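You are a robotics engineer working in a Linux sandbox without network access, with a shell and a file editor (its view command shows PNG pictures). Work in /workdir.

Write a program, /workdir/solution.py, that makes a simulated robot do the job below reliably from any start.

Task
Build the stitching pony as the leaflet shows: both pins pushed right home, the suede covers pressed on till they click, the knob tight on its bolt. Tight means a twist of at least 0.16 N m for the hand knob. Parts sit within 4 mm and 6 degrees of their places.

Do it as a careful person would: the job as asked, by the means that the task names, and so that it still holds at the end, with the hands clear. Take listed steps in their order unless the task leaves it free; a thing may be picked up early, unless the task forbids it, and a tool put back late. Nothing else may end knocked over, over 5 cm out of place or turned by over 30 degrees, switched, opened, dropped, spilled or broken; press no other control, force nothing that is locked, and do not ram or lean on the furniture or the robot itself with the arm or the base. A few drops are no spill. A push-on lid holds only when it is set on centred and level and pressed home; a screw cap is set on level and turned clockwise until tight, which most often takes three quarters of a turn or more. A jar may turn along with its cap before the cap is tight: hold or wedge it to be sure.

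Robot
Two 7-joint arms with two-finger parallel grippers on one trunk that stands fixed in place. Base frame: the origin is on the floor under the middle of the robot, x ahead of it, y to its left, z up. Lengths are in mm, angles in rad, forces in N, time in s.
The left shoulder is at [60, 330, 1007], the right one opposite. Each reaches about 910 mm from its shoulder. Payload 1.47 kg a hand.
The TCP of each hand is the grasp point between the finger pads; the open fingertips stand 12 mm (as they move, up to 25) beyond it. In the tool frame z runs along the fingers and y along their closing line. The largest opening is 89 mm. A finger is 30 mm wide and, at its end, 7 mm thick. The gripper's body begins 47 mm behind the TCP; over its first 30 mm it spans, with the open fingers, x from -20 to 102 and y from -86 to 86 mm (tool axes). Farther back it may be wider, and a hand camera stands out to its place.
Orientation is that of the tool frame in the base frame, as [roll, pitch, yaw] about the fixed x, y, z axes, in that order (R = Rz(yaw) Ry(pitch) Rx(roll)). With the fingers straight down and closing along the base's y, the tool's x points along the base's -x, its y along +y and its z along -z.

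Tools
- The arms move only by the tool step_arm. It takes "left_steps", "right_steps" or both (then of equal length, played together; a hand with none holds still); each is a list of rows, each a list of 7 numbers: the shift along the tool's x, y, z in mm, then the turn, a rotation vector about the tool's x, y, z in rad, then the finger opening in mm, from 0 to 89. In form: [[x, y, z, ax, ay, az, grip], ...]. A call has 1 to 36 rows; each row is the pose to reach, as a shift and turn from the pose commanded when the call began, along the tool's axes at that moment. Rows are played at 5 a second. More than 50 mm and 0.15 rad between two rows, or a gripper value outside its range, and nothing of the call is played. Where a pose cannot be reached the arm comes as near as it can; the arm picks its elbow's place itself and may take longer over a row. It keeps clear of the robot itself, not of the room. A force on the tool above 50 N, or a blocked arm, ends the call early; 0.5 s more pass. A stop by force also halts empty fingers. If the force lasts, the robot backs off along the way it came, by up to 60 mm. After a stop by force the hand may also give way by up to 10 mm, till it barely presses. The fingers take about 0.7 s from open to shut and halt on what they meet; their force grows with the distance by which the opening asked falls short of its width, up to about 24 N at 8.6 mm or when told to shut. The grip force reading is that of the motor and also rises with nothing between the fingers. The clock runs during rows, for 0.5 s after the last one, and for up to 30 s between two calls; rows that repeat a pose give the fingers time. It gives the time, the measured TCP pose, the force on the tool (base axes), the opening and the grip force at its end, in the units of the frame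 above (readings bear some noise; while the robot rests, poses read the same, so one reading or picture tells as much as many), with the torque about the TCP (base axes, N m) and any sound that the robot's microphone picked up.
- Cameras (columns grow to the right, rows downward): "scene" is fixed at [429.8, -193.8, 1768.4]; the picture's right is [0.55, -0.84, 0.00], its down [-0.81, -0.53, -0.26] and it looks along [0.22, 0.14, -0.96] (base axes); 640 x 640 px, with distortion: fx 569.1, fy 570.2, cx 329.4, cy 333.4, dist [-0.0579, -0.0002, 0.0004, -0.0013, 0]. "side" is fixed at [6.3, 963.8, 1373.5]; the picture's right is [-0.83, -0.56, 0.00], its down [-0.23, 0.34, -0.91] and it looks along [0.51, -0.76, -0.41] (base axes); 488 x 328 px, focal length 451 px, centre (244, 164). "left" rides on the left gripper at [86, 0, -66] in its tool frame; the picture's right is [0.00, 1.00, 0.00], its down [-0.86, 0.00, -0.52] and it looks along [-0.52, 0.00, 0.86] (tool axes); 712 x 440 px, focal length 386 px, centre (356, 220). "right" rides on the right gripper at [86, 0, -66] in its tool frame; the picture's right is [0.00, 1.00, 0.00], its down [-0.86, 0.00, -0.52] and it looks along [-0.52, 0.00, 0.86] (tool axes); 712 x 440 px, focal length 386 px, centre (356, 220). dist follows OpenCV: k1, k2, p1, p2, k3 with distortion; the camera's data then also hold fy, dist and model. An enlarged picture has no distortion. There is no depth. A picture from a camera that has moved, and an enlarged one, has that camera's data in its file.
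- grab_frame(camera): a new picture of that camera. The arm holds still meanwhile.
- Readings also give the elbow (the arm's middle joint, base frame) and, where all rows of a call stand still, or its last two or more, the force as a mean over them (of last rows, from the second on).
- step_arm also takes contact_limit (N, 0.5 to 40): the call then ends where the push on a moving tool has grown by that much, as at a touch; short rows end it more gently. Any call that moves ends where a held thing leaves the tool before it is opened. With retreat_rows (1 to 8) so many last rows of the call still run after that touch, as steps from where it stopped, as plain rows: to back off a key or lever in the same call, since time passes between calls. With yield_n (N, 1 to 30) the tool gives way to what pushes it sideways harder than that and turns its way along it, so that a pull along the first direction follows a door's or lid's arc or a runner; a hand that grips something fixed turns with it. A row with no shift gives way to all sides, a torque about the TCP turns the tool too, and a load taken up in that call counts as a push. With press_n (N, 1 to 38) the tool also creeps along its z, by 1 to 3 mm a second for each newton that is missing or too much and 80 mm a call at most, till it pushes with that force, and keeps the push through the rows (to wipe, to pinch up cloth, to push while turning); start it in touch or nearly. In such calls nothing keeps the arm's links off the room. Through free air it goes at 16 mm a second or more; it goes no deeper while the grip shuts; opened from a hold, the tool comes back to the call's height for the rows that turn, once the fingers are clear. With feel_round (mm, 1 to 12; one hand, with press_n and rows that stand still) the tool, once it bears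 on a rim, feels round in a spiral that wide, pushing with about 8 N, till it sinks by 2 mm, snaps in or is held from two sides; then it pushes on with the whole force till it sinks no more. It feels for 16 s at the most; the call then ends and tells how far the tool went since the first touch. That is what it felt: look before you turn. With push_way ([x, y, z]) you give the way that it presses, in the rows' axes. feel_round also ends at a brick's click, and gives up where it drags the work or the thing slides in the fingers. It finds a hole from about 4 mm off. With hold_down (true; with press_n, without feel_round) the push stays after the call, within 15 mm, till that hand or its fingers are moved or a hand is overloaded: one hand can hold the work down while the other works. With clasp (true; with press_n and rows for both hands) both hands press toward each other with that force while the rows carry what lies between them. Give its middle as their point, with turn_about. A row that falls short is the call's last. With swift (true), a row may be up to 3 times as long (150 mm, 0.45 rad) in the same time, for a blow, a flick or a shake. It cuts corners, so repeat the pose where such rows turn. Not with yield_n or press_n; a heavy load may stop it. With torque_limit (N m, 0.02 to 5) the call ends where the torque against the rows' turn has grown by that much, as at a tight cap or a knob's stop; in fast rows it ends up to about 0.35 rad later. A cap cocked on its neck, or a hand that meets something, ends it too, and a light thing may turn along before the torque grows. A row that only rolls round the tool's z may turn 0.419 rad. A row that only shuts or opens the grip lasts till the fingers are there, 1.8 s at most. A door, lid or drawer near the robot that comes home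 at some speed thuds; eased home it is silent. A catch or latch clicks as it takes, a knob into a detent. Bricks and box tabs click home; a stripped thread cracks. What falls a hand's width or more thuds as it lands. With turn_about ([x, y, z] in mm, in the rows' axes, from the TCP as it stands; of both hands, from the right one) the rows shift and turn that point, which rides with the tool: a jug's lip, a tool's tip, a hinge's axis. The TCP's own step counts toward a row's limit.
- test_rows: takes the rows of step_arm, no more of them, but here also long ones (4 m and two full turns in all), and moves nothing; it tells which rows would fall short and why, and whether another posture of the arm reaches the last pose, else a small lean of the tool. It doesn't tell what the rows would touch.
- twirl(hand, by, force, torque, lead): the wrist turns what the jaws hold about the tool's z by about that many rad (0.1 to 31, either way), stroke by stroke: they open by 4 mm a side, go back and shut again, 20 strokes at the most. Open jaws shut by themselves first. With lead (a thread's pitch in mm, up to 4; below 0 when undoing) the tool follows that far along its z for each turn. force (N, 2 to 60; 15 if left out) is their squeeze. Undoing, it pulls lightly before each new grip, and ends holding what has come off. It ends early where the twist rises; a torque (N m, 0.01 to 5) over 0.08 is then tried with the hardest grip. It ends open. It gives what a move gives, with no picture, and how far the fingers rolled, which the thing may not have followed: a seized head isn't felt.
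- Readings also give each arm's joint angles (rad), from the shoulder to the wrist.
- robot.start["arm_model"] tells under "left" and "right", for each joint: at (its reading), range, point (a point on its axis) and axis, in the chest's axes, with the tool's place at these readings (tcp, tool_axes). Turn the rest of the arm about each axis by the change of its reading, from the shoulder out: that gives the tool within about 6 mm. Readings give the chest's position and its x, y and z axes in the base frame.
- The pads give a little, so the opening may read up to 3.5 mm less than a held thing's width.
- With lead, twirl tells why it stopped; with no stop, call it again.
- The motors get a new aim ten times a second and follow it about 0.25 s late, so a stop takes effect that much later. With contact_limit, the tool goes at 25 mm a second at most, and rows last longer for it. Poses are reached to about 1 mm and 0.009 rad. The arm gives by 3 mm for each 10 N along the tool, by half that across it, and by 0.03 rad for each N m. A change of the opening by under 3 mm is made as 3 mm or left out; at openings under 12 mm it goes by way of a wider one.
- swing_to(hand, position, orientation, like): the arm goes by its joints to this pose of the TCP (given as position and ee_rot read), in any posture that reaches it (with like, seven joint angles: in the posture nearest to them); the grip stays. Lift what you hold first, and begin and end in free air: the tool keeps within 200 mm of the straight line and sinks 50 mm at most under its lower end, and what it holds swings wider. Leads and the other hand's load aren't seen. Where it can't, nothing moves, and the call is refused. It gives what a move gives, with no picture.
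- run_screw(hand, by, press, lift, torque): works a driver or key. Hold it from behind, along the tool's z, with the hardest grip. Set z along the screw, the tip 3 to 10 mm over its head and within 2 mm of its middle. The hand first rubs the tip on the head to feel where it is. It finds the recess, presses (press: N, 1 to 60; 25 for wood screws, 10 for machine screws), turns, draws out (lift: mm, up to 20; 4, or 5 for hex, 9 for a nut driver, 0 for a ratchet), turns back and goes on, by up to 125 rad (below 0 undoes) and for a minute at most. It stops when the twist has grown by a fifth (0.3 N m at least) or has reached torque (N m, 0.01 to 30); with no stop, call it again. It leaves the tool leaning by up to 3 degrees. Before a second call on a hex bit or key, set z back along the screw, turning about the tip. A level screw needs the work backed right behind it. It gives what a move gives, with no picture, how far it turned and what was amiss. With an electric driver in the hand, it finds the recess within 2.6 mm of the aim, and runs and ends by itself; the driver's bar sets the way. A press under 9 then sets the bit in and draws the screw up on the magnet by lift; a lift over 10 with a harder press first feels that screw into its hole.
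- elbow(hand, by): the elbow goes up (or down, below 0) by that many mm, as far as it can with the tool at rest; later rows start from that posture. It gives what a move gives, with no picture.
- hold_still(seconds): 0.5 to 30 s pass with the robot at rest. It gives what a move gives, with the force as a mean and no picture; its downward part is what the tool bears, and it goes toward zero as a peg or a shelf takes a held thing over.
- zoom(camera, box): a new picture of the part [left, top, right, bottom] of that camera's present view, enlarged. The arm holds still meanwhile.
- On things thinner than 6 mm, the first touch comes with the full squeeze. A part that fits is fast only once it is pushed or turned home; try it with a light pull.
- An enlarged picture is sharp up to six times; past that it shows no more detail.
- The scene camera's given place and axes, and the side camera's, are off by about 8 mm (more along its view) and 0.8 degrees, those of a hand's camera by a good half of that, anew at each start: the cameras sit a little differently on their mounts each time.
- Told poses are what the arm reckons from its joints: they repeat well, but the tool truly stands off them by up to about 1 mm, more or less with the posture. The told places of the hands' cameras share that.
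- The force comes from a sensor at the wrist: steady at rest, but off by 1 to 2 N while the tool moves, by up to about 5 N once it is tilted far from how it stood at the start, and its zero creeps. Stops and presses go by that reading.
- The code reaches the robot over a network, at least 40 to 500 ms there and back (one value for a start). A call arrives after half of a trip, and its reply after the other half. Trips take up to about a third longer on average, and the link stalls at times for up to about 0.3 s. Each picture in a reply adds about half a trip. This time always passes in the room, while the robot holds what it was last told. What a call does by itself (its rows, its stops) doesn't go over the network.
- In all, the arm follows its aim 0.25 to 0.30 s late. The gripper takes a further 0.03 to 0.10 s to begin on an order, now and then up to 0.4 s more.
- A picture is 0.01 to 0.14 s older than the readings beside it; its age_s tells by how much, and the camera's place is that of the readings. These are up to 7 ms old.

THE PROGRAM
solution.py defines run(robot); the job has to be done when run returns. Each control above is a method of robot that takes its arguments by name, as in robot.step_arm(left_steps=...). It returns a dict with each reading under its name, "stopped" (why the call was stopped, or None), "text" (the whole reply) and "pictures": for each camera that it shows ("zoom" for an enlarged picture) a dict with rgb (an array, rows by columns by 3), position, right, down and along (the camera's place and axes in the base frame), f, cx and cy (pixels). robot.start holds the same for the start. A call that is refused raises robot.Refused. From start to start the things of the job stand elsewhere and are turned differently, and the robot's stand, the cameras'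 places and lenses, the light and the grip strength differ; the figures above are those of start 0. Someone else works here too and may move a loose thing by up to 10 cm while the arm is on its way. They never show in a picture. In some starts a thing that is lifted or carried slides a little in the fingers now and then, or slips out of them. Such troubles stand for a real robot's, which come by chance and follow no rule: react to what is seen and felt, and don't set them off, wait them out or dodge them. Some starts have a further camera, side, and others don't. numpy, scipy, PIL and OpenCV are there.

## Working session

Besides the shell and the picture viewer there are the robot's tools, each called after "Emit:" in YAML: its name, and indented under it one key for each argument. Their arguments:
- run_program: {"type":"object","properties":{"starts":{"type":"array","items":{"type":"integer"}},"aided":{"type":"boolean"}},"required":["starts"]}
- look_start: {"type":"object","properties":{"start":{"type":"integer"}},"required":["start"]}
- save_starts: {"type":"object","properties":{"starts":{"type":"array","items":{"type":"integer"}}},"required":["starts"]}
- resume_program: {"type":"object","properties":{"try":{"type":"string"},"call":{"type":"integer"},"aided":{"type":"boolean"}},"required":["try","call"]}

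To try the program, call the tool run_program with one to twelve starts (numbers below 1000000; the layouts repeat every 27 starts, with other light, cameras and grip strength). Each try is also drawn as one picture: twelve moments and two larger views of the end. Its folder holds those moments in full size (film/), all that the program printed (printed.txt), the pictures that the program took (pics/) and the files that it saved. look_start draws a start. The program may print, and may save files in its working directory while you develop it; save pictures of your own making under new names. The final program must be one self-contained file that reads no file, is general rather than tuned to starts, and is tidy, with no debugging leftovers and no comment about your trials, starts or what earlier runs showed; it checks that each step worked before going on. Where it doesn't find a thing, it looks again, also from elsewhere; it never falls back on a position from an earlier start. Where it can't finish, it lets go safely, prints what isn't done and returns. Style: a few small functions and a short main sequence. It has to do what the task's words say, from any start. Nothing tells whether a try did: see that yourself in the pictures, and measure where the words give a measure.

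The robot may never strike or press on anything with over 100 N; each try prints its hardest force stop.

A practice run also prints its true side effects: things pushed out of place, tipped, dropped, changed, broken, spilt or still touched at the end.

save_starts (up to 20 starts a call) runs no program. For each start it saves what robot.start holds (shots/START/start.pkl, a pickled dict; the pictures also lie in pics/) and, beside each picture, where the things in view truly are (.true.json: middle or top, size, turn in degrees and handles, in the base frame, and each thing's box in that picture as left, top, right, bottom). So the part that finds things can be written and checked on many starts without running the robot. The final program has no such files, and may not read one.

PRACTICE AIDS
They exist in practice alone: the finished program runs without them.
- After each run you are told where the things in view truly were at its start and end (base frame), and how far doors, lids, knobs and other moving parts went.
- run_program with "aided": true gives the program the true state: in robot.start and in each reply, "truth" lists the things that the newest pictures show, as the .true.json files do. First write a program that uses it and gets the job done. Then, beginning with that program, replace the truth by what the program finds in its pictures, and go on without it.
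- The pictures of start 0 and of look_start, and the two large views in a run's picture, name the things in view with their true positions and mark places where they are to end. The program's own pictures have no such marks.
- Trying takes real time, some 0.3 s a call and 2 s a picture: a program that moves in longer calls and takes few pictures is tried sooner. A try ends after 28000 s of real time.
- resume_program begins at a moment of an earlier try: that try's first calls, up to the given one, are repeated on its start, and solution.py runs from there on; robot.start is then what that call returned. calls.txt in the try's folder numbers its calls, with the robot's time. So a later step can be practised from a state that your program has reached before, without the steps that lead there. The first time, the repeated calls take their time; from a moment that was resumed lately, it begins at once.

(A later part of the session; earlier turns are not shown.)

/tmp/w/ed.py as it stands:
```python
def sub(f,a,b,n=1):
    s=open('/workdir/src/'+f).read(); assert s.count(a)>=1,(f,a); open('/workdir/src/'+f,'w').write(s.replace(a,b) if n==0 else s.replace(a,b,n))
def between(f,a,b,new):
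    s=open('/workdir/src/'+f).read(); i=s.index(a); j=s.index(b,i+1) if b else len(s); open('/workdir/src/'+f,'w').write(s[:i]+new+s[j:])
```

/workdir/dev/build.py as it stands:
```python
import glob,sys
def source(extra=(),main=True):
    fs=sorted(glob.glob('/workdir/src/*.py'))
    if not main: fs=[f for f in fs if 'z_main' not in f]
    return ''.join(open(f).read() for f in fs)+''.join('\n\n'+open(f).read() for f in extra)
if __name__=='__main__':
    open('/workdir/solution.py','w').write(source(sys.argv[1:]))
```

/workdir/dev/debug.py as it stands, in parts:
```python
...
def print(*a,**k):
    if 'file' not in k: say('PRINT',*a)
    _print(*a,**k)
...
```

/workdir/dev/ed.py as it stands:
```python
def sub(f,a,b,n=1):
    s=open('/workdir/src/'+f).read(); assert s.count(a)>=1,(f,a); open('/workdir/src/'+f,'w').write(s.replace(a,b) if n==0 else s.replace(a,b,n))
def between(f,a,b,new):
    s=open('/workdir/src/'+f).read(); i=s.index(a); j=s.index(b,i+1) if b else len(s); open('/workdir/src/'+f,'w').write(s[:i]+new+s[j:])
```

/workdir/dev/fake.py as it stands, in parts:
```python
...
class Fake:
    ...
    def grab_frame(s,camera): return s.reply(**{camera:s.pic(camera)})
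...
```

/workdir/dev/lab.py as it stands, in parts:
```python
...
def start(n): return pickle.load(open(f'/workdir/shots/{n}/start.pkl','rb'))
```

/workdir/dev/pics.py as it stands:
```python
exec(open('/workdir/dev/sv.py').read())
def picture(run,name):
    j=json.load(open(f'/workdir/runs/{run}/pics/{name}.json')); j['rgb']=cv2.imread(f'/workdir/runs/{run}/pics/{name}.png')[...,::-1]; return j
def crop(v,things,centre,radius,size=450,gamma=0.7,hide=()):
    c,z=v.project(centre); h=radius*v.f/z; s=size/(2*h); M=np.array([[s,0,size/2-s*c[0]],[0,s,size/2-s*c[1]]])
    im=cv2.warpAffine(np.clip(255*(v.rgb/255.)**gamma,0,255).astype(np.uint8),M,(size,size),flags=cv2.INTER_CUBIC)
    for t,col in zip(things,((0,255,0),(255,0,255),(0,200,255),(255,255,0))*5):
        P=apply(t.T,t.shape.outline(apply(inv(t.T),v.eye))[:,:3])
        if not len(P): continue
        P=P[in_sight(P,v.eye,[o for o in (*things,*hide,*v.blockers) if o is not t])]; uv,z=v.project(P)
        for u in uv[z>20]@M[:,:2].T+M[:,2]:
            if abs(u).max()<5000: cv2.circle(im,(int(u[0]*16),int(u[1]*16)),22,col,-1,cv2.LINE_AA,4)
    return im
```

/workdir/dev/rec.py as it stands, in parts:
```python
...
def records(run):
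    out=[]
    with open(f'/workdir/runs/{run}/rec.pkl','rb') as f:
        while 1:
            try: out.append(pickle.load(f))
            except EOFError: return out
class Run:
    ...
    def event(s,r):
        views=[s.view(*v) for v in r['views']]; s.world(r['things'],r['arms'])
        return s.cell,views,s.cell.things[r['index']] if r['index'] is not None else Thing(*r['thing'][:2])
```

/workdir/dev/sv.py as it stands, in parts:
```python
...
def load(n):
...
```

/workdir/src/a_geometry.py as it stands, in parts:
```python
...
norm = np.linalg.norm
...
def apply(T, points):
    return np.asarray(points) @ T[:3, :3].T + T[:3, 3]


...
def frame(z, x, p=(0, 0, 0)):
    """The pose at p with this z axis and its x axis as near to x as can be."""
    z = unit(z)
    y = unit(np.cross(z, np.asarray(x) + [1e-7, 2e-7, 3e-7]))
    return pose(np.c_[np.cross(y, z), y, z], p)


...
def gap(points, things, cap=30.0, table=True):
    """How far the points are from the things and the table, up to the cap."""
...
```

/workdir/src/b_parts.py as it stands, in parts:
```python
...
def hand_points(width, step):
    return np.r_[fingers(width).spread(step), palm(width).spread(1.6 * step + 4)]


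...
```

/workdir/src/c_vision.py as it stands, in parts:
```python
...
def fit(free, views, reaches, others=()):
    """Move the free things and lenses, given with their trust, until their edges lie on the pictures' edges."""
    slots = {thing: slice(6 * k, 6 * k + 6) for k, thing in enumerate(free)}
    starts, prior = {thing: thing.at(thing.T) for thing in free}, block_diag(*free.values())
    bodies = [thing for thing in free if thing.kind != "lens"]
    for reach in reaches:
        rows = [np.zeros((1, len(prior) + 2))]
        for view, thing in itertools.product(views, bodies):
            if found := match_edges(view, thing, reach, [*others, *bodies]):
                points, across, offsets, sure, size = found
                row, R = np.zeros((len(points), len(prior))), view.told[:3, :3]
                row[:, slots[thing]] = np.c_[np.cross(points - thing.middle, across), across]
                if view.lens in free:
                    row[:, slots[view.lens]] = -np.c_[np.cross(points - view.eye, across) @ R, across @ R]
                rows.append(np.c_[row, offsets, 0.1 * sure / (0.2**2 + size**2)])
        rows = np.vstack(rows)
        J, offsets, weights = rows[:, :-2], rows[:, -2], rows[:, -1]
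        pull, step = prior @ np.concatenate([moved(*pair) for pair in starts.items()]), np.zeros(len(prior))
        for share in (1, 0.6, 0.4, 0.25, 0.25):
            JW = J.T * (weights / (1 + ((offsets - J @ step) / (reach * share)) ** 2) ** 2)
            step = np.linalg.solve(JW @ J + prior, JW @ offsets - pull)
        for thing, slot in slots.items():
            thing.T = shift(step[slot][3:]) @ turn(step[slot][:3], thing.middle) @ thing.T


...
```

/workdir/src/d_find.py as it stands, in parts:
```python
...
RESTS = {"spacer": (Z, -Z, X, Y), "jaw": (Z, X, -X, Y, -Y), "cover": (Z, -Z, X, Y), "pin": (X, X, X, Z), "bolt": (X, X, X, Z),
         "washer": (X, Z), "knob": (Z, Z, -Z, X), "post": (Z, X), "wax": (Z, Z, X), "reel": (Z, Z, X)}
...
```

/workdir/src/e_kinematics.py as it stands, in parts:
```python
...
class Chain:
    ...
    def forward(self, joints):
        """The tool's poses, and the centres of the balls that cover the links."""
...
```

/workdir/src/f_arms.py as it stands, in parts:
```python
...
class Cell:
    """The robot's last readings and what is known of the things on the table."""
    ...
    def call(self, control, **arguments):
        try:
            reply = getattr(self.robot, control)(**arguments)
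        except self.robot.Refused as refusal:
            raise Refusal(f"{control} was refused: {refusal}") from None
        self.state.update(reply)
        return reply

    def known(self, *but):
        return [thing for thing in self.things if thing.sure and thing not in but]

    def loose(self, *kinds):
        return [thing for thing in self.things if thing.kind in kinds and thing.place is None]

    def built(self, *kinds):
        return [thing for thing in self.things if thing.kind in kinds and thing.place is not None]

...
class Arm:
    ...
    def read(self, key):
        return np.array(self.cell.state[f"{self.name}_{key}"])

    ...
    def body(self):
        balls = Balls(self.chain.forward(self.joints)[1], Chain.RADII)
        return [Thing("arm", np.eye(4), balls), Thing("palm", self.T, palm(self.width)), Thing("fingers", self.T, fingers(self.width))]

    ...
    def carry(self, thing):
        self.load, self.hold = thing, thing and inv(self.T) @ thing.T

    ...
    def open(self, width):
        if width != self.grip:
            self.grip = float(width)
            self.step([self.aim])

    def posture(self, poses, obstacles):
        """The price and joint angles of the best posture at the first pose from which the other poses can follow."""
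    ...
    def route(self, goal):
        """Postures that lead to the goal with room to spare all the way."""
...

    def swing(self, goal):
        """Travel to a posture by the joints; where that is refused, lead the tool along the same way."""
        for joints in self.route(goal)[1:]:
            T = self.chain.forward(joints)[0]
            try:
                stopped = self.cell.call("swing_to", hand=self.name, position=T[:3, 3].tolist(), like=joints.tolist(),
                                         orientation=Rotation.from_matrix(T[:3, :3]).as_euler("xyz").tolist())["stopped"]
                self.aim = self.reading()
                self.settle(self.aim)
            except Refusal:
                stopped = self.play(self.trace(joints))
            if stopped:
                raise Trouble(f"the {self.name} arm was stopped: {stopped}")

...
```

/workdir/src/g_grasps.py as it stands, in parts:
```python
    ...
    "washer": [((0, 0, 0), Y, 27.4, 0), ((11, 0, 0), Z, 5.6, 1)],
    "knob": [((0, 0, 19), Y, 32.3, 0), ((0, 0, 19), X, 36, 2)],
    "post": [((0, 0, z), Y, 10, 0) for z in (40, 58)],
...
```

Emit:
run_program:
  starts: [14]
  aided: true

```text
start 14: the program ran to its end; ended at 15 s after 4 calls; force stops 0; side effects: none; picture: runs/032_start14/film.png
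truly, at the start (base frame, mm): pony base middle [660.0, -129.0, 769.0], turned 166.0 degrees; spacer block middle [794.0, -287.0, 772.0], turned 51.0 degrees; pony jaw middle [661.0, 246.0, 763.0], turned -32.0 degrees; red headed pin middle [662.0, 293.0, 756.0], turned 145.0 degrees; pony jaw middle [723.0, 167.0, 844.0], turned -91.0 degrees; red headed pin middle [537.0, -422.0, 765.0], turned 176.0 degrees; carriage bolt middle [544.0, 207.0, 765.0], turned 37.0 degrees; wide washer middle [621.0, -307.0, 763.0], turned 178.0 degrees; reel post middle [615.0, -462.0, 784.0], turned 88.0 degrees; waxed thread reel middle [715.0, -466.0, 772.0], turned 88.0 degrees; round wax cake middle [718.0, -386.0, 762.0], turned 88.0 degrees; suede jaw cover middle [749.0, 28.0, 747.0], turned 44.0 degrees; suede jaw cover middle [571.0, 70.0, 755.0], turned -91.0 degrees; hand knob middle [618.0, -382.0, 762.0], turned 88.0 degrees; pony parts board middle [633.0, -383.0, 754.0], turned -92.0 degrees; jaw board middle [639.0, 196.0, 758.0], turned -91.0 degrees
truly, at the end (base frame, mm): pony base middle [660.0, -129.0, 769.0], turned 166.0 degrees; spacer block middle [794.0, -287.0, 772.0], turned 51.0 degrees; pony jaw middle [661.0, 246.0, 763.0], turned -32.0 degrees; red headed pin middle [662.0, 293.0, 756.0], turned 145.0 degrees; pony jaw middle [723.0, 167.0, 844.0], turned -91.0 degrees; red headed pin middle [537.0, -422.0, 765.0], turned 176.0 degrees; carriage bolt middle [544.0, 207.0, 765.0], turned 37.0 degrees; wide washer middle [621.0, -307.0, 763.0], turned 178.0 degrees; reel post middle [615.0, -462.0, 784.0], turned 88.0 degrees; waxed thread reel middle [715.0, -466.0, 772.0], turned 88.0 degrees; round wax cake middle [718.0, -386.0, 762.0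], turned 88.0 degrees; suede jaw cover middle [749.0, 28.0, 747.0], turned 44.0 degrees; suede jaw cover middle [571.0, 70.0, 755.0], turned -91.0 degrees; hand knob middle [618.0, -382.0, 762.0], turned 88.0 degrees; jaw board middle [639.0, 196.0, 758.0], turned -91.0 degrees; pony parts board middle [633.0, -383.0, 754.0], turned -92.0 degrees
0.0 4.7 clock: 4.7 left_position: [555.0, 48.6, 827.7] left_ee_rot: [2.763, 0.3, 2.251] left_force 0.02
4.7 8.1 clock: 8.1 left_position: [547.1, 72.6, 829.1] left_ee_rot: [2.976, 0.108, 0.474] left_for 0.01
8.1 11.3 clock: 11.3 left_position: [554.6, 47.8, 827.7] left_ee_rot: [2.768, 0.307, 2.252] left_fo 0.04
11.3 14.6 clock: 14.6 left_position: [547.4, 72.5, 829.3] left_ee_rot: [2.978, 0.103, 0.48] left_for 0.0
```

View /workdir/runs/032_start14/film.png

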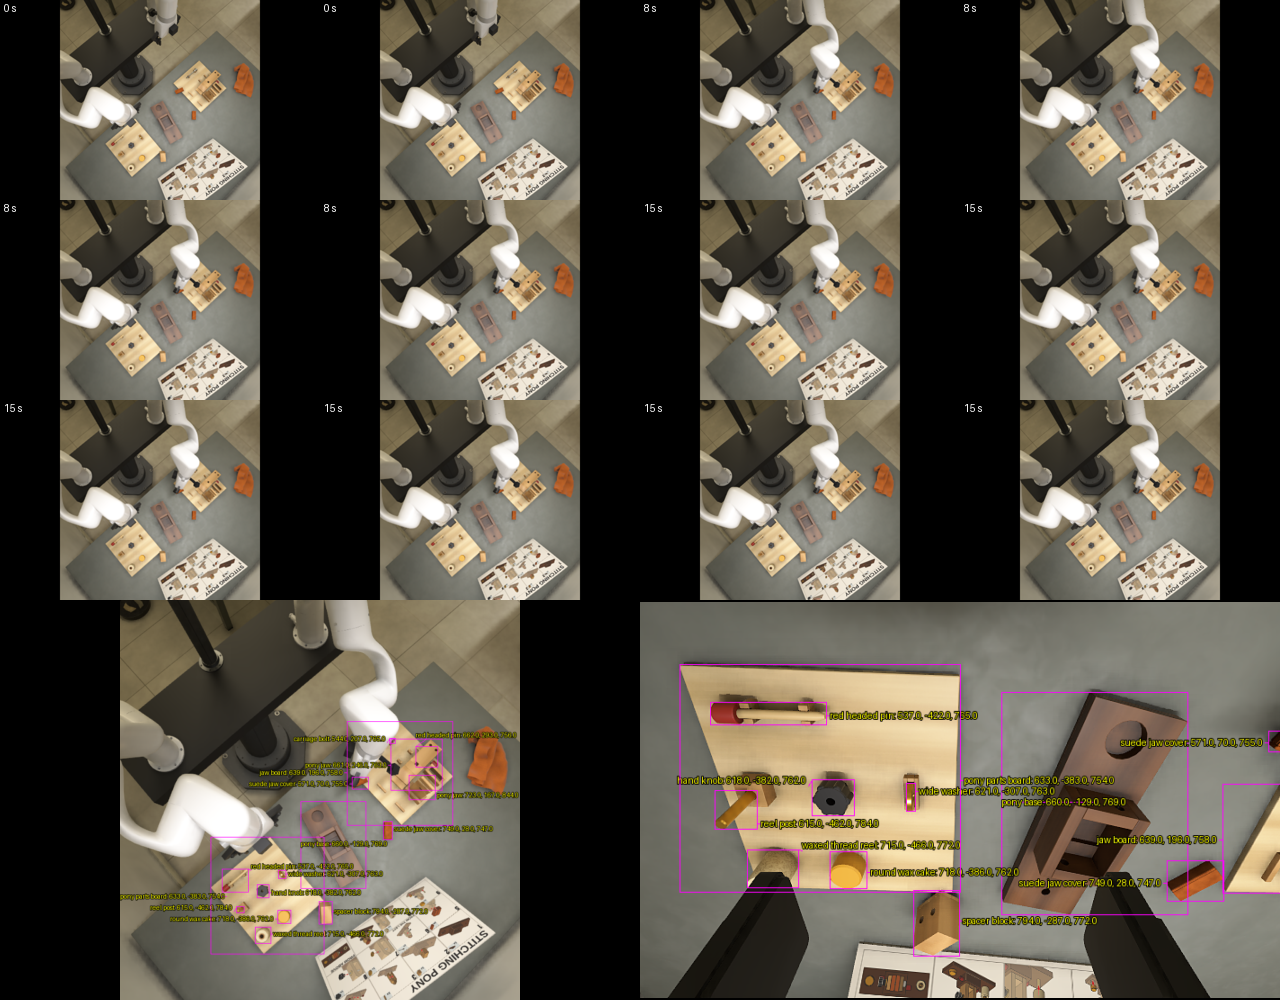

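```bash
cd /workdir; ls runs/032_start14/film; sed -n 372,374p runs/031_start14/calls.txt; cat runs/032_start14/calls.txt
```

```text
00_0s.png
01_0s.png
02_8s.png
03_8s.png
04_8s.png
05_8s.png
06_15s.png
07_15s.png
08_15s.png
09_15s.png
10_15s.png
11_15s.png
372 648.5 s grab_frame
373 652.3 s swing_to
374 652.5 s grab_frame
1 4.7 s swing_to
2 8.1 s swing_to
3 11.3 s swing_to
4 14.6 s swing_to
```

```bash
cd /workdir; cat > /tmp/w/t2.py <<'E'
exec(open('/workdir/dev/rec.py').read())
np.set_printoptions(precision=2,suppress=True,linewidth=200)
R=Run('031_start14')
ev=[r for r in R.recs if r['what']=='recheck' and r['n']==369][-1]
cell,views,t=R.event(ev)
r=[r for r in R.recs if r['n']==374 and r['what']=='move'][0]
arm=cell.left; q0=r['before']['left'][0]; q1=np.array(r['args']['like'])
T,B=arm.chain.forward(np.linspace(q0,q1,11))
for t,b in zip(T,B):
    P=apply(t,hand_points(67,8)); g=gap(P,cell.built('base',*RESTS),200,False); gb=gap(b,cell.built('base',*RESTS),200,False)-Chain.RADII
    print(t[:3,3],g.min().round(),P[g.argmin()],gb.min().round(),gb.argmin())
for run,n in (('031_start14',141),('031_start14',526),('031_start6',241),('031_start6',539)):
    R=Run(run); ev=[r for r in R.recs if 'things' in r and r['n']<n][-1]; cell,views,t=R.event(ev)
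    r=[r for r in R.recs if r['what']=='refused' and r['n']==n][0]; arm=cell.right; q0=r['before']['right'][0]; q1=np.array(r['args']['like'])
    cell.state['left_joint angles']=r['before']['left'][0]; cell.left.T=r['before']['left'][1]
    T,B=arm.chain.forward(np.linspace(q0,q1,11)); print(run,n,q0,q1,T[0,:3,3],T[-1,:3,3])
    for name,obs in (('things',[x for x in cell.known(arm.load) if x.kind!='wall']),('wall',cell.loose('wall')),('other',cell.left.body())):
        print(' ',name,np.minimum(gap(carry(T,hand_points(30,8)),obs,200,name=='things').min(1),(gap(B,obs,260,name=='things')-Chain.RADII).min(1)).round())
    print('  elbow',B[[0,5,10],2:4].mean(1).round())
E
python3 /tmp/w/t2.py
cat > /tmp/w/e2.py <<'E'
def run(robot):
    cell=Cell(robot); arm=cell.left
    def to(p,z=(0.3,0,-1)):
        T=frame(z,X,p); _,j=arm.posture([T],[]); t=cell.state['clock']
        try: r=cell.call("swing_to", hand='left', position=T[:3, 3].tolist(), like=j.tolist(), orientation=Rotation.from_matrix(T[:3, :3]).as_euler("xyz").tolist())
        except Trouble as e: print(p,e); return
        print(p,round(cell.state['clock']-t,1),r['stopped'],r['left_position'],np.abs(arm.joints-j).max().round(2))
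    to((700,30,1050)); to((715,30,900)); to((715,300,900)); to((715,300,1050)); to((560,0,1000)); to((560,0,800)); to((560,0,745));to((560,0,900))
E
python3 dev/build.py /tmp/w/e2.py
```

```text
[554.7   48.43 827.81] 36 [530.7   30.73 793.66] 62.0 8
[603.77  43.78 847.27] 52 [582.74  29.45 809.76] 56.0 8
[640.38  32.31 868.56] 64 [573.45  -4.01 862.31] 69.0 12
[663.3   16.39 887.19] 57 [647.24 -11.1  854.92] 80.0 8
[672.57  -0.62 899.58] 60 [640.01 -18.13 884.2 ] 83.0 8
[669.37 -14.74 903.5 ] 55 [631.93 -22.93 888.65] 106.0 8
[655.68 -21.96 898.38] 48 [628.2  -32.82 863.67] 107.0 11
[634.01 -18.75 885.33] 51 [606.59 -19.45 849.23] 113.0 11
[607.03  -2.54 866.89] 40 [618.33 -38.61 876.85] 124.0 15
[577.38  27.92 846.69] 50 [588.68 -16.23 845.57] 133.0 15
[547.4   72.34 828.86] 57 [572.93  44.81 814.47] 134.0 11
031_start14 141 [ 0.6   0.89  0.3   1.04 -0.61  0.88 -2.31] [ 0.37  0.19  0.11  1.46  0.3   1.48 -0.53] [643.47 177.84 915.44] [ 502.69  -23.8  1099.22]
  things [ 27.  34.  36.  42.  62.  79.  96. 118. 137. 154. 172.]
  wall [195. 195. 195. 195. 195. 195. 195. 195. 195. 195. 195.]
  other [195. 195. 195. 195. 195. 195. 195. 195. 195. 195. 195.]
  elbow [[ 265. -170. 1152.]
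 [ 228. -229. 1232.]
 [ 158. -286. 1285.]]
031_start14 526 [-0.25  0.43  0.21  1.87  0.19  0.83 -1.7 ] [-0.15 -0.01 -0.11  2.61 -0.02 -0.87 -1.16] [ 618.71 -324.46  841.39] [ 591.3  -465.65 1080.5 ]
  things [ 38.  44.  56.  67.  74.  85. 105. 136. 150. 153. 154.]
  wall [195. 195. 195. 195. 195. 195. 195. 195. 195. 195. 195.]
  other [195. 195. 195. 195. 195. 195. 195. 195. 195. 195. 195.]
  elbow [[ 227. -361. 1252.]
 [ 171. -350. 1282.]
 [ 108. -343. 1301.]]
031_start6 241 [-0.8  -0.07  0.27  2.1  -0.14  0.69 -1.84] [-0.78  0.6   0.41  2.1  -2.09 -0.49  0.02] [ 520.96 -618.31 1026.41] [ 540.58 -320.11  799.36]
  things [195. 195. 183. 160. 124.  83.  55.  47.  41.  29.  17.]
  wall [147. 143. 142. 154. 180. 193. 195. 195. 195. 195. 195.]
  other [195. 195. 195. 195. 195. 195. 195. 195. 195. 195. 195.]
  elbow [[  91. -342. 1303.]
 [ 160. -406. 1277.]
 [ 220. -459. 1222.]]
031_start6 539 [-0.18 -0.74  0.48  2.23  0.62  0.92  0.58] [-0.66 -1.22  1.6   2.56  0.7   0.48  0.93] [ 433.47 -102.49 1197.48] [436.41 -99.4  903.67]
  things [195. 185. 164. 139. 116. 100.  97.  94.  79.  73.  67.]
  wall [195. 195. 195. 195. 195. 195. 195. 195. 195. 195. 195.]
  other [195. 195. 195. 195. 195. 195. 195. 195. 195. 195. 195.]
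  elbow [[ -97. -277. 1254.]
 [-131. -196. 1192.]
 [-126. -120. 1107.]]
```

Emit:
run_program:
  starts: [14]
  aided: true

```text
start 14: the program ran to its end; ended at 15 s after 8 calls; force stops 0; side effects: none; picture: runs/033_start14/film.png
truly, at the start (base frame, mm): pony base middle [660.0, -129.0, 769.0], turned 166.0 degrees; spacer block middle [794.0, -287.0, 772.0], turned 51.0 degrees; pony jaw middle [661.0, 246.0, 763.0], turned -32.0 degrees; red headed pin middle [662.0, 293.0, 756.0], turned 145.0 degrees; pony jaw middle [723.0, 167.0, 844.0], turned -91.0 degrees; red headed pin middle [537.0, -422.0, 765.0], turned 176.0 degrees; carriage bolt middle [544.0, 207.0, 765.0], turned 37.0 degrees; wide washer middle [621.0, -307.0, 763.0], turned 178.0 degrees; reel post middle [615.0, -462.0, 784.0], turned 88.0 degrees; waxed thread reel middle [715.0, -466.0, 772.0], turned 88.0 degrees; round wax cake middle [718.0, -386.0, 762.0], turned 88.0 degrees; suede jaw cover middle [749.0, 28.0, 747.0], turned 44.0 degrees; suede jaw cover middle [571.0, 70.0, 755.0], turned -91.0 degrees; hand knob middle [618.0, -382.0, 762.0], turned 88.0 degrees; pony parts board middle [633.0, -383.0, 754.0], turned -92.0 degrees; jaw board middle [639.0, 196.0, 758.0], turned -91.0 degrees
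truly, at the end (base frame, mm): pony base middle [661.0, -128.0, 769.0], turned 166.0 degrees; spacer block middle [794.0, -287.0, 772.0], turned 51.0 degrees; pony jaw middle [628.0, 402.0, 763.0], turned -4.0 degrees; red headed pin middle [605.0, 459.0, 756.0], turned 143.0 degrees; pony jaw middle [713.0, 377.0, 844.0], turned -65.0 degrees; red headed pin middle [537.0, -422.0, 765.0], turned 176.0 degrees; carriage bolt middle [535.0, 332.0, 765.0], turned 87.0 degrees; wide washer middle [621.0, -307.0, 763.0], turned 178.0 degrees; reel post middle [615.0, -462.0, 784.0], turned 88.0 degrees; waxed thread reel middle [715.0, -466.0, 772.0], turned 88.0 degrees; round wax cake middle [718.0, -386.0, 762.0], turned 88.0 degrees; suede jaw cover middle [749.0, 28.0, 747.0], turned 44.0 degrees; suede jaw cover middle [586.0, 81.0, 747.0], turned 133.0 degrees; hand knob middle [618.0, -382.0, 762.0], turned 88.0 degrees; pony parts board middle [633.0, -383.0, 754.0], turned -92.0 degrees; jaw board middle [625.0, 365.0, 758.0], turned -65.0 degrees
(700, 30, 1050) 4.1 None [700.1, 30.6, 1050.1] 0.04
(715, 30, 900) 1.6 None [714.7, 29.8, 899.4] 0.02
(715, 300, 900) 1.4 None [715.9, 299.2, 904.3] 0.01
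(715, 300, 1050) 1.5 None [715.0, 300.2, 1050.0] 0.04
(560, 0, 1000) 2.5 None [560.5, 1.2, 1000.5] 0.01
(560, 0, 800) 1.5 None [560.3, 1.3, 800.5] 0.02
(560, 0, 745) 1.1 None [566.0, -4.9, 759.8] 0.04
(560, 0, 900) 1.3 None [560.9, 0.9, 899.4] 0.01
```

```bash
cd /workdir; cat > /tmp/w/t2.py <<'E'
exec(open('/workdir/dev/rec.py').read())
R=records('031_start14')
r=[r for r in R if r['n']==374 and r['what']=='move'][0]
q0=r['before']['left'][0].tolist(); q1=r['args']['like']
open('/tmp/w/e2.py','w').write(f'''
import pickle
def run(robot):
    robot.start.update(pickle.load(open('/workdir/runs/031_start14/ck336.pkl','rb'))['start'])
    cell=Cell(robot); arm=cell.left; q0=np.array({q0}); q1=np.array({q1})
    def to(j):
        T=arm.chain.forward(j)[0]; t=cell.state['clock']
        r=cell.call("swing_to", hand='left', position=T[:3, 3].tolist(), like=j.tolist(), orientation=Rotation.from_matrix(T[:3, :3]).as_euler("xyz").tolist())
    def see(tag):
        r=robot.grab_frame(camera='scene'); print(tag,[(t['centre'],t['yaw']) for t in r['truth'] if t['name']=='pony base'])
    see('start')
    for j in np.linspace(q0,q1,6)[1:]: to(j)
    see('pieces')
    for j in np.linspace(q1,q0,6)[1:]: to(j)
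    see('back'); to(q1); see('single'); to(q0); see('single back')
''')
E
python3 /tmp/w/t2.py; python3 dev/build.py /tmp/w/e2.py; ls runs/031_start14/ck*
```

```text
runs/031_start14/ck102.pkl
runs/031_start14/ck203.pkl
runs/031_start14/ck336.pkl
runs/031_start14/ck452.pkl
runs/031_start14/ck496.pkl
runs/031_start14/ck50.pkl
runs/031_start14/ck554.pkl
runs/031_start14/ck75.pkl
```

Emit:
resume_program:
  try: "031_start14"
  call: 372
  aided: true

```text
start 14: the program ran to its end; ended at 666 s after 17 calls; force stops 0; side effects: none; picture: runs/034_start14/film.png
truly, at the start (base frame, mm): pony base middle [660.0, -129.0, 769.0], turned 166.0 degrees; spacer block middle [794.0, -287.0, 772.0], turned 51.0 degrees; pony jaw middle [661.0, 246.0, 763.0], turned -32.0 degrees; red headed pin middle [662.0, 293.0, 756.0], turned 145.0 degrees; pony jaw middle [723.0, 167.0, 844.0], turned -91.0 degrees; red headed pin middle [537.0, -422.0, 765.0], turned 176.0 degrees; carriage bolt middle [544.0, 207.0, 765.0], turned 37.0 degrees; wide washer middle [621.0, -307.0, 763.0], turned 178.0 degrees; reel post middle [615.0, -462.0, 784.0], turned 88.0 degrees; waxed thread reel middle [715.0, -466.0, 772.0], turned 88.0 degrees; round wax cake middle [718.0, -386.0, 762.0], turned 88.0 degrees; suede jaw cover middle [749.0, 28.0, 747.0], turned 44.0 degrees; suede jaw cover middle [571.0, 70.0, 755.0], turned -91.0 degrees; hand knob middle [618.0, -382.0, 762.0], turned 88.0 degrees; pony parts board middle [633.0, -383.0, 754.0], turned -92.0 degrees; jaw board middle [639.0, 196.0, 758.0], turned -91.0 degrees
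truly, at the end (base frame, mm): pony base middle [540.0, -148.0, 769.0], turned -90.0 degrees; spacer block middle [540.0, -148.0, 786.0], turned 90.0 degrees; pony jaw middle [540.0, -165.0, 861.0], turned 90.0 degrees; red headed pin middle [553.0, -128.0, 782.0], turned 179.0 degrees; pony jaw middle [540.0, -132.0, 861.0], turned -90.0 degrees; red headed pin middle [529.0, -165.0, 782.0], turned -1.0 degrees; carriage bolt middle [545.0, 207.0, 765.0], turned 117.0 degrees; wide washer middle [615.0, -323.0, 763.0], turned -179.0 degrees; reel post middle [618.0, -478.0, 784.0], turned 90.0 degrees; waxed thread reel middle [718.0, -475.0, 772.0], turned 91.0 degrees; round wax cake middle [716.0, -395.0, 762.0], turned 91.0 degrees; suede jaw cover middle [540.0, -157.0, 950.0], turned 90.0 degrees; suede jaw cover middle [572.0, 70.0, 755.0], turned -91.0 degrees; hand knob middle [616.0, -397.0, 762.0], turned 91.0 degrees; jaw board middle [640.0, 196.0, 758.0], turned -91.0 degrees
start [([556.0, -113.0, 769.0], -90.0)]
pieces [([556.0, -113.0, 769.0], -90.0)]
back [([556.0, -113.0, 769.0], -90.0)]
single [([540.0, -148.0, 769.0], -90.0)]
single back [([540.0, -148.0, 769.0], -90.0)]
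```

```bash
cd /workdir; cat > /tmp/w/ed1.py <<'E'
exec(open('/workdir/dev/ed.py').read())
sub('f_arms.py','''    def swing(self, goal):
        """Travel to a posture by the joints; where that is refused, lead the tool along the same way."""
        for joints in self.route(goal)[1:]:
''','''    def legs(self, route):
        """Postures along the route, so close that the tool goes nearly straight between them and the robot seeks no way of its own."""
        for a, b in zip(route, route[1:]):
            points = self.chain.forward(np.linspace(a, b, 9))[0][:, :3, 3]
            bow = points - np.linspace(points[0], points[-1], 9)
            yield from np.linspace(a, b, int(np.sqrt(max(norm(bow, axis=1).max() / 70, -bow[:, 2].min() / 20))) + 2)[1:]

    def swing(self, goal):
        """Travel to a posture by the joints; where that is refused, lead the tool along the same way."""
        for joints in self.legs(self.route(goal)):
''')
sub('c_vision.py','if thing.kind != "lens"]','if "lens" not in thing.kind]')
sub('g_grasps.py','"knob": [((0, 0, 19), Y, 32.3, 0), ((0, 0, 19), X, 36, 2)],','"knob": [((0, 0, 19), axis, 35.8, 0) for axis in (X, Y)],')
E
python3 /tmp/w/ed1.py; echo "RESUME='/workdir/runs/031_start6/ck435.pkl'" > /tmp/w/res.py; python3 dev/build.py dev/debug.py /tmp/w/res.py; sed -n 432,437p runs/031_start6/calls.txt
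```

```text
432 718.4 s grab_frame
433 718.6 s grab_frame
434 718.8 s zoom
435 722.2 s swing_to
436 724.3 s swing_to
437 726.2 s swing_to
```

Emit:
resume_program:
  try: "031_start6"
  call: 434
  aided: true

```text
start 6: the program ran to its end; ended at 2189 s after 906 calls; force stops 0; side effects: none; picture: runs/035_start6/film.png
truly, at the start (base frame, mm): pony base middle [678.0, -162.0, 769.0], turned -52.0 degrees; spacer block middle [798.0, -337.0, 768.0], turned 46.0 degrees; pony jaw middle [557.0, 240.0, 762.0], turned -90.0 degrees; red headed pin middle [598.0, 272.0, 752.0], turned 175.0 degrees; pony jaw middle [720.0, 113.0, 844.0], turned -90.0 degrees; red headed pin middle [540.0, -483.0, 765.0], turned 178.0 degrees; carriage bolt middle [540.0, 149.0, 765.0], turned 117.0 degrees; wide washer middle [620.0, -365.0, 763.0], turned -180.0 degrees; reel post middle [620.0, -520.0, 784.0], turned 90.0 degrees; waxed thread reel middle [720.0, -520.0, 772.0], turned 90.0 degrees; round wax cake middle [710.0, -401.0, 762.0], turned -142.0 degrees; suede jaw cover middle [716.0, 1.0, 747.0], turned 83.0 degrees; suede jaw cover middle [569.0, 28.0, 756.0], turned -30.0 degrees; hand knob middle [587.0, -448.0, 762.0], turned 58.0 degrees; jaw board middle [635.0, 140.0, 758.0], turned -90.0 degrees
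truly, at the end (base frame, mm): pony base middle [575.0, -147.0, 769.0], turned -91.0 degrees; spacer block middle [574.0, -147.0, 786.0], turned 89.0 degrees; pony jaw middle [574.0, -163.0, 861.0], turned 89.0 degrees; red headed pin middle [587.0, -126.0, 782.0], turned 179.0 degrees; pony jaw middle [575.0, -130.0, 861.0], turned -91.0 degrees; red headed pin middle [562.0, -164.0, 782.0], turned -2.0 degrees; carriage bolt middle [574.0, -144.0, 864.0], turned -91.0 degrees; wide washer middle [596.0, -201.0, 772.0], turned 0.0 degrees; reel post middle [622.0, -520.0, 784.0], turned 90.0 degrees; waxed thread reel middle [722.0, -520.0, 772.0], turned 90.0 degrees; round wax cake middle [712.0, -401.0, 762.0], turned -143.0 degrees; suede jaw cover middle [576.0, -218.0, 770.0], turned -81.0 degrees; suede jaw cover middle [571.0, -240.0, 770.0], turned 91.0 degrees; hand knob middle [686.0, -256.0, 753.0], turned -141.0 degrees
Starting this step afresh: the thread doesn't take the knob
Starting this step afresh: the thread doesn't take the knob
Starting this step afresh: the thread doesn't take the knob
Starting this step afresh: the thread doesn't take the knob
Starting this step afresh: the thread doesn't take the knob
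Starting this step afresh: the thread doesn't take the knob
Starting this step afresh: the bolt isn't where it was
Starting this step afresh: the bolt isn't where it was
Starting this step afresh: the bolt isn't where it was
Starting this step afresh: the bolt isn't where it was
Starting this step afresh: the bolt isn't where it was
Starting this step afresh: the bolt isn't where it was
Starting this step afresh: the bolt isn't where it was
Starting this step afresh: the bolt isn't where it was
Stopped, as it failed too often. Not done: knob, wax, post, reel
cpu 163 MB 144
```

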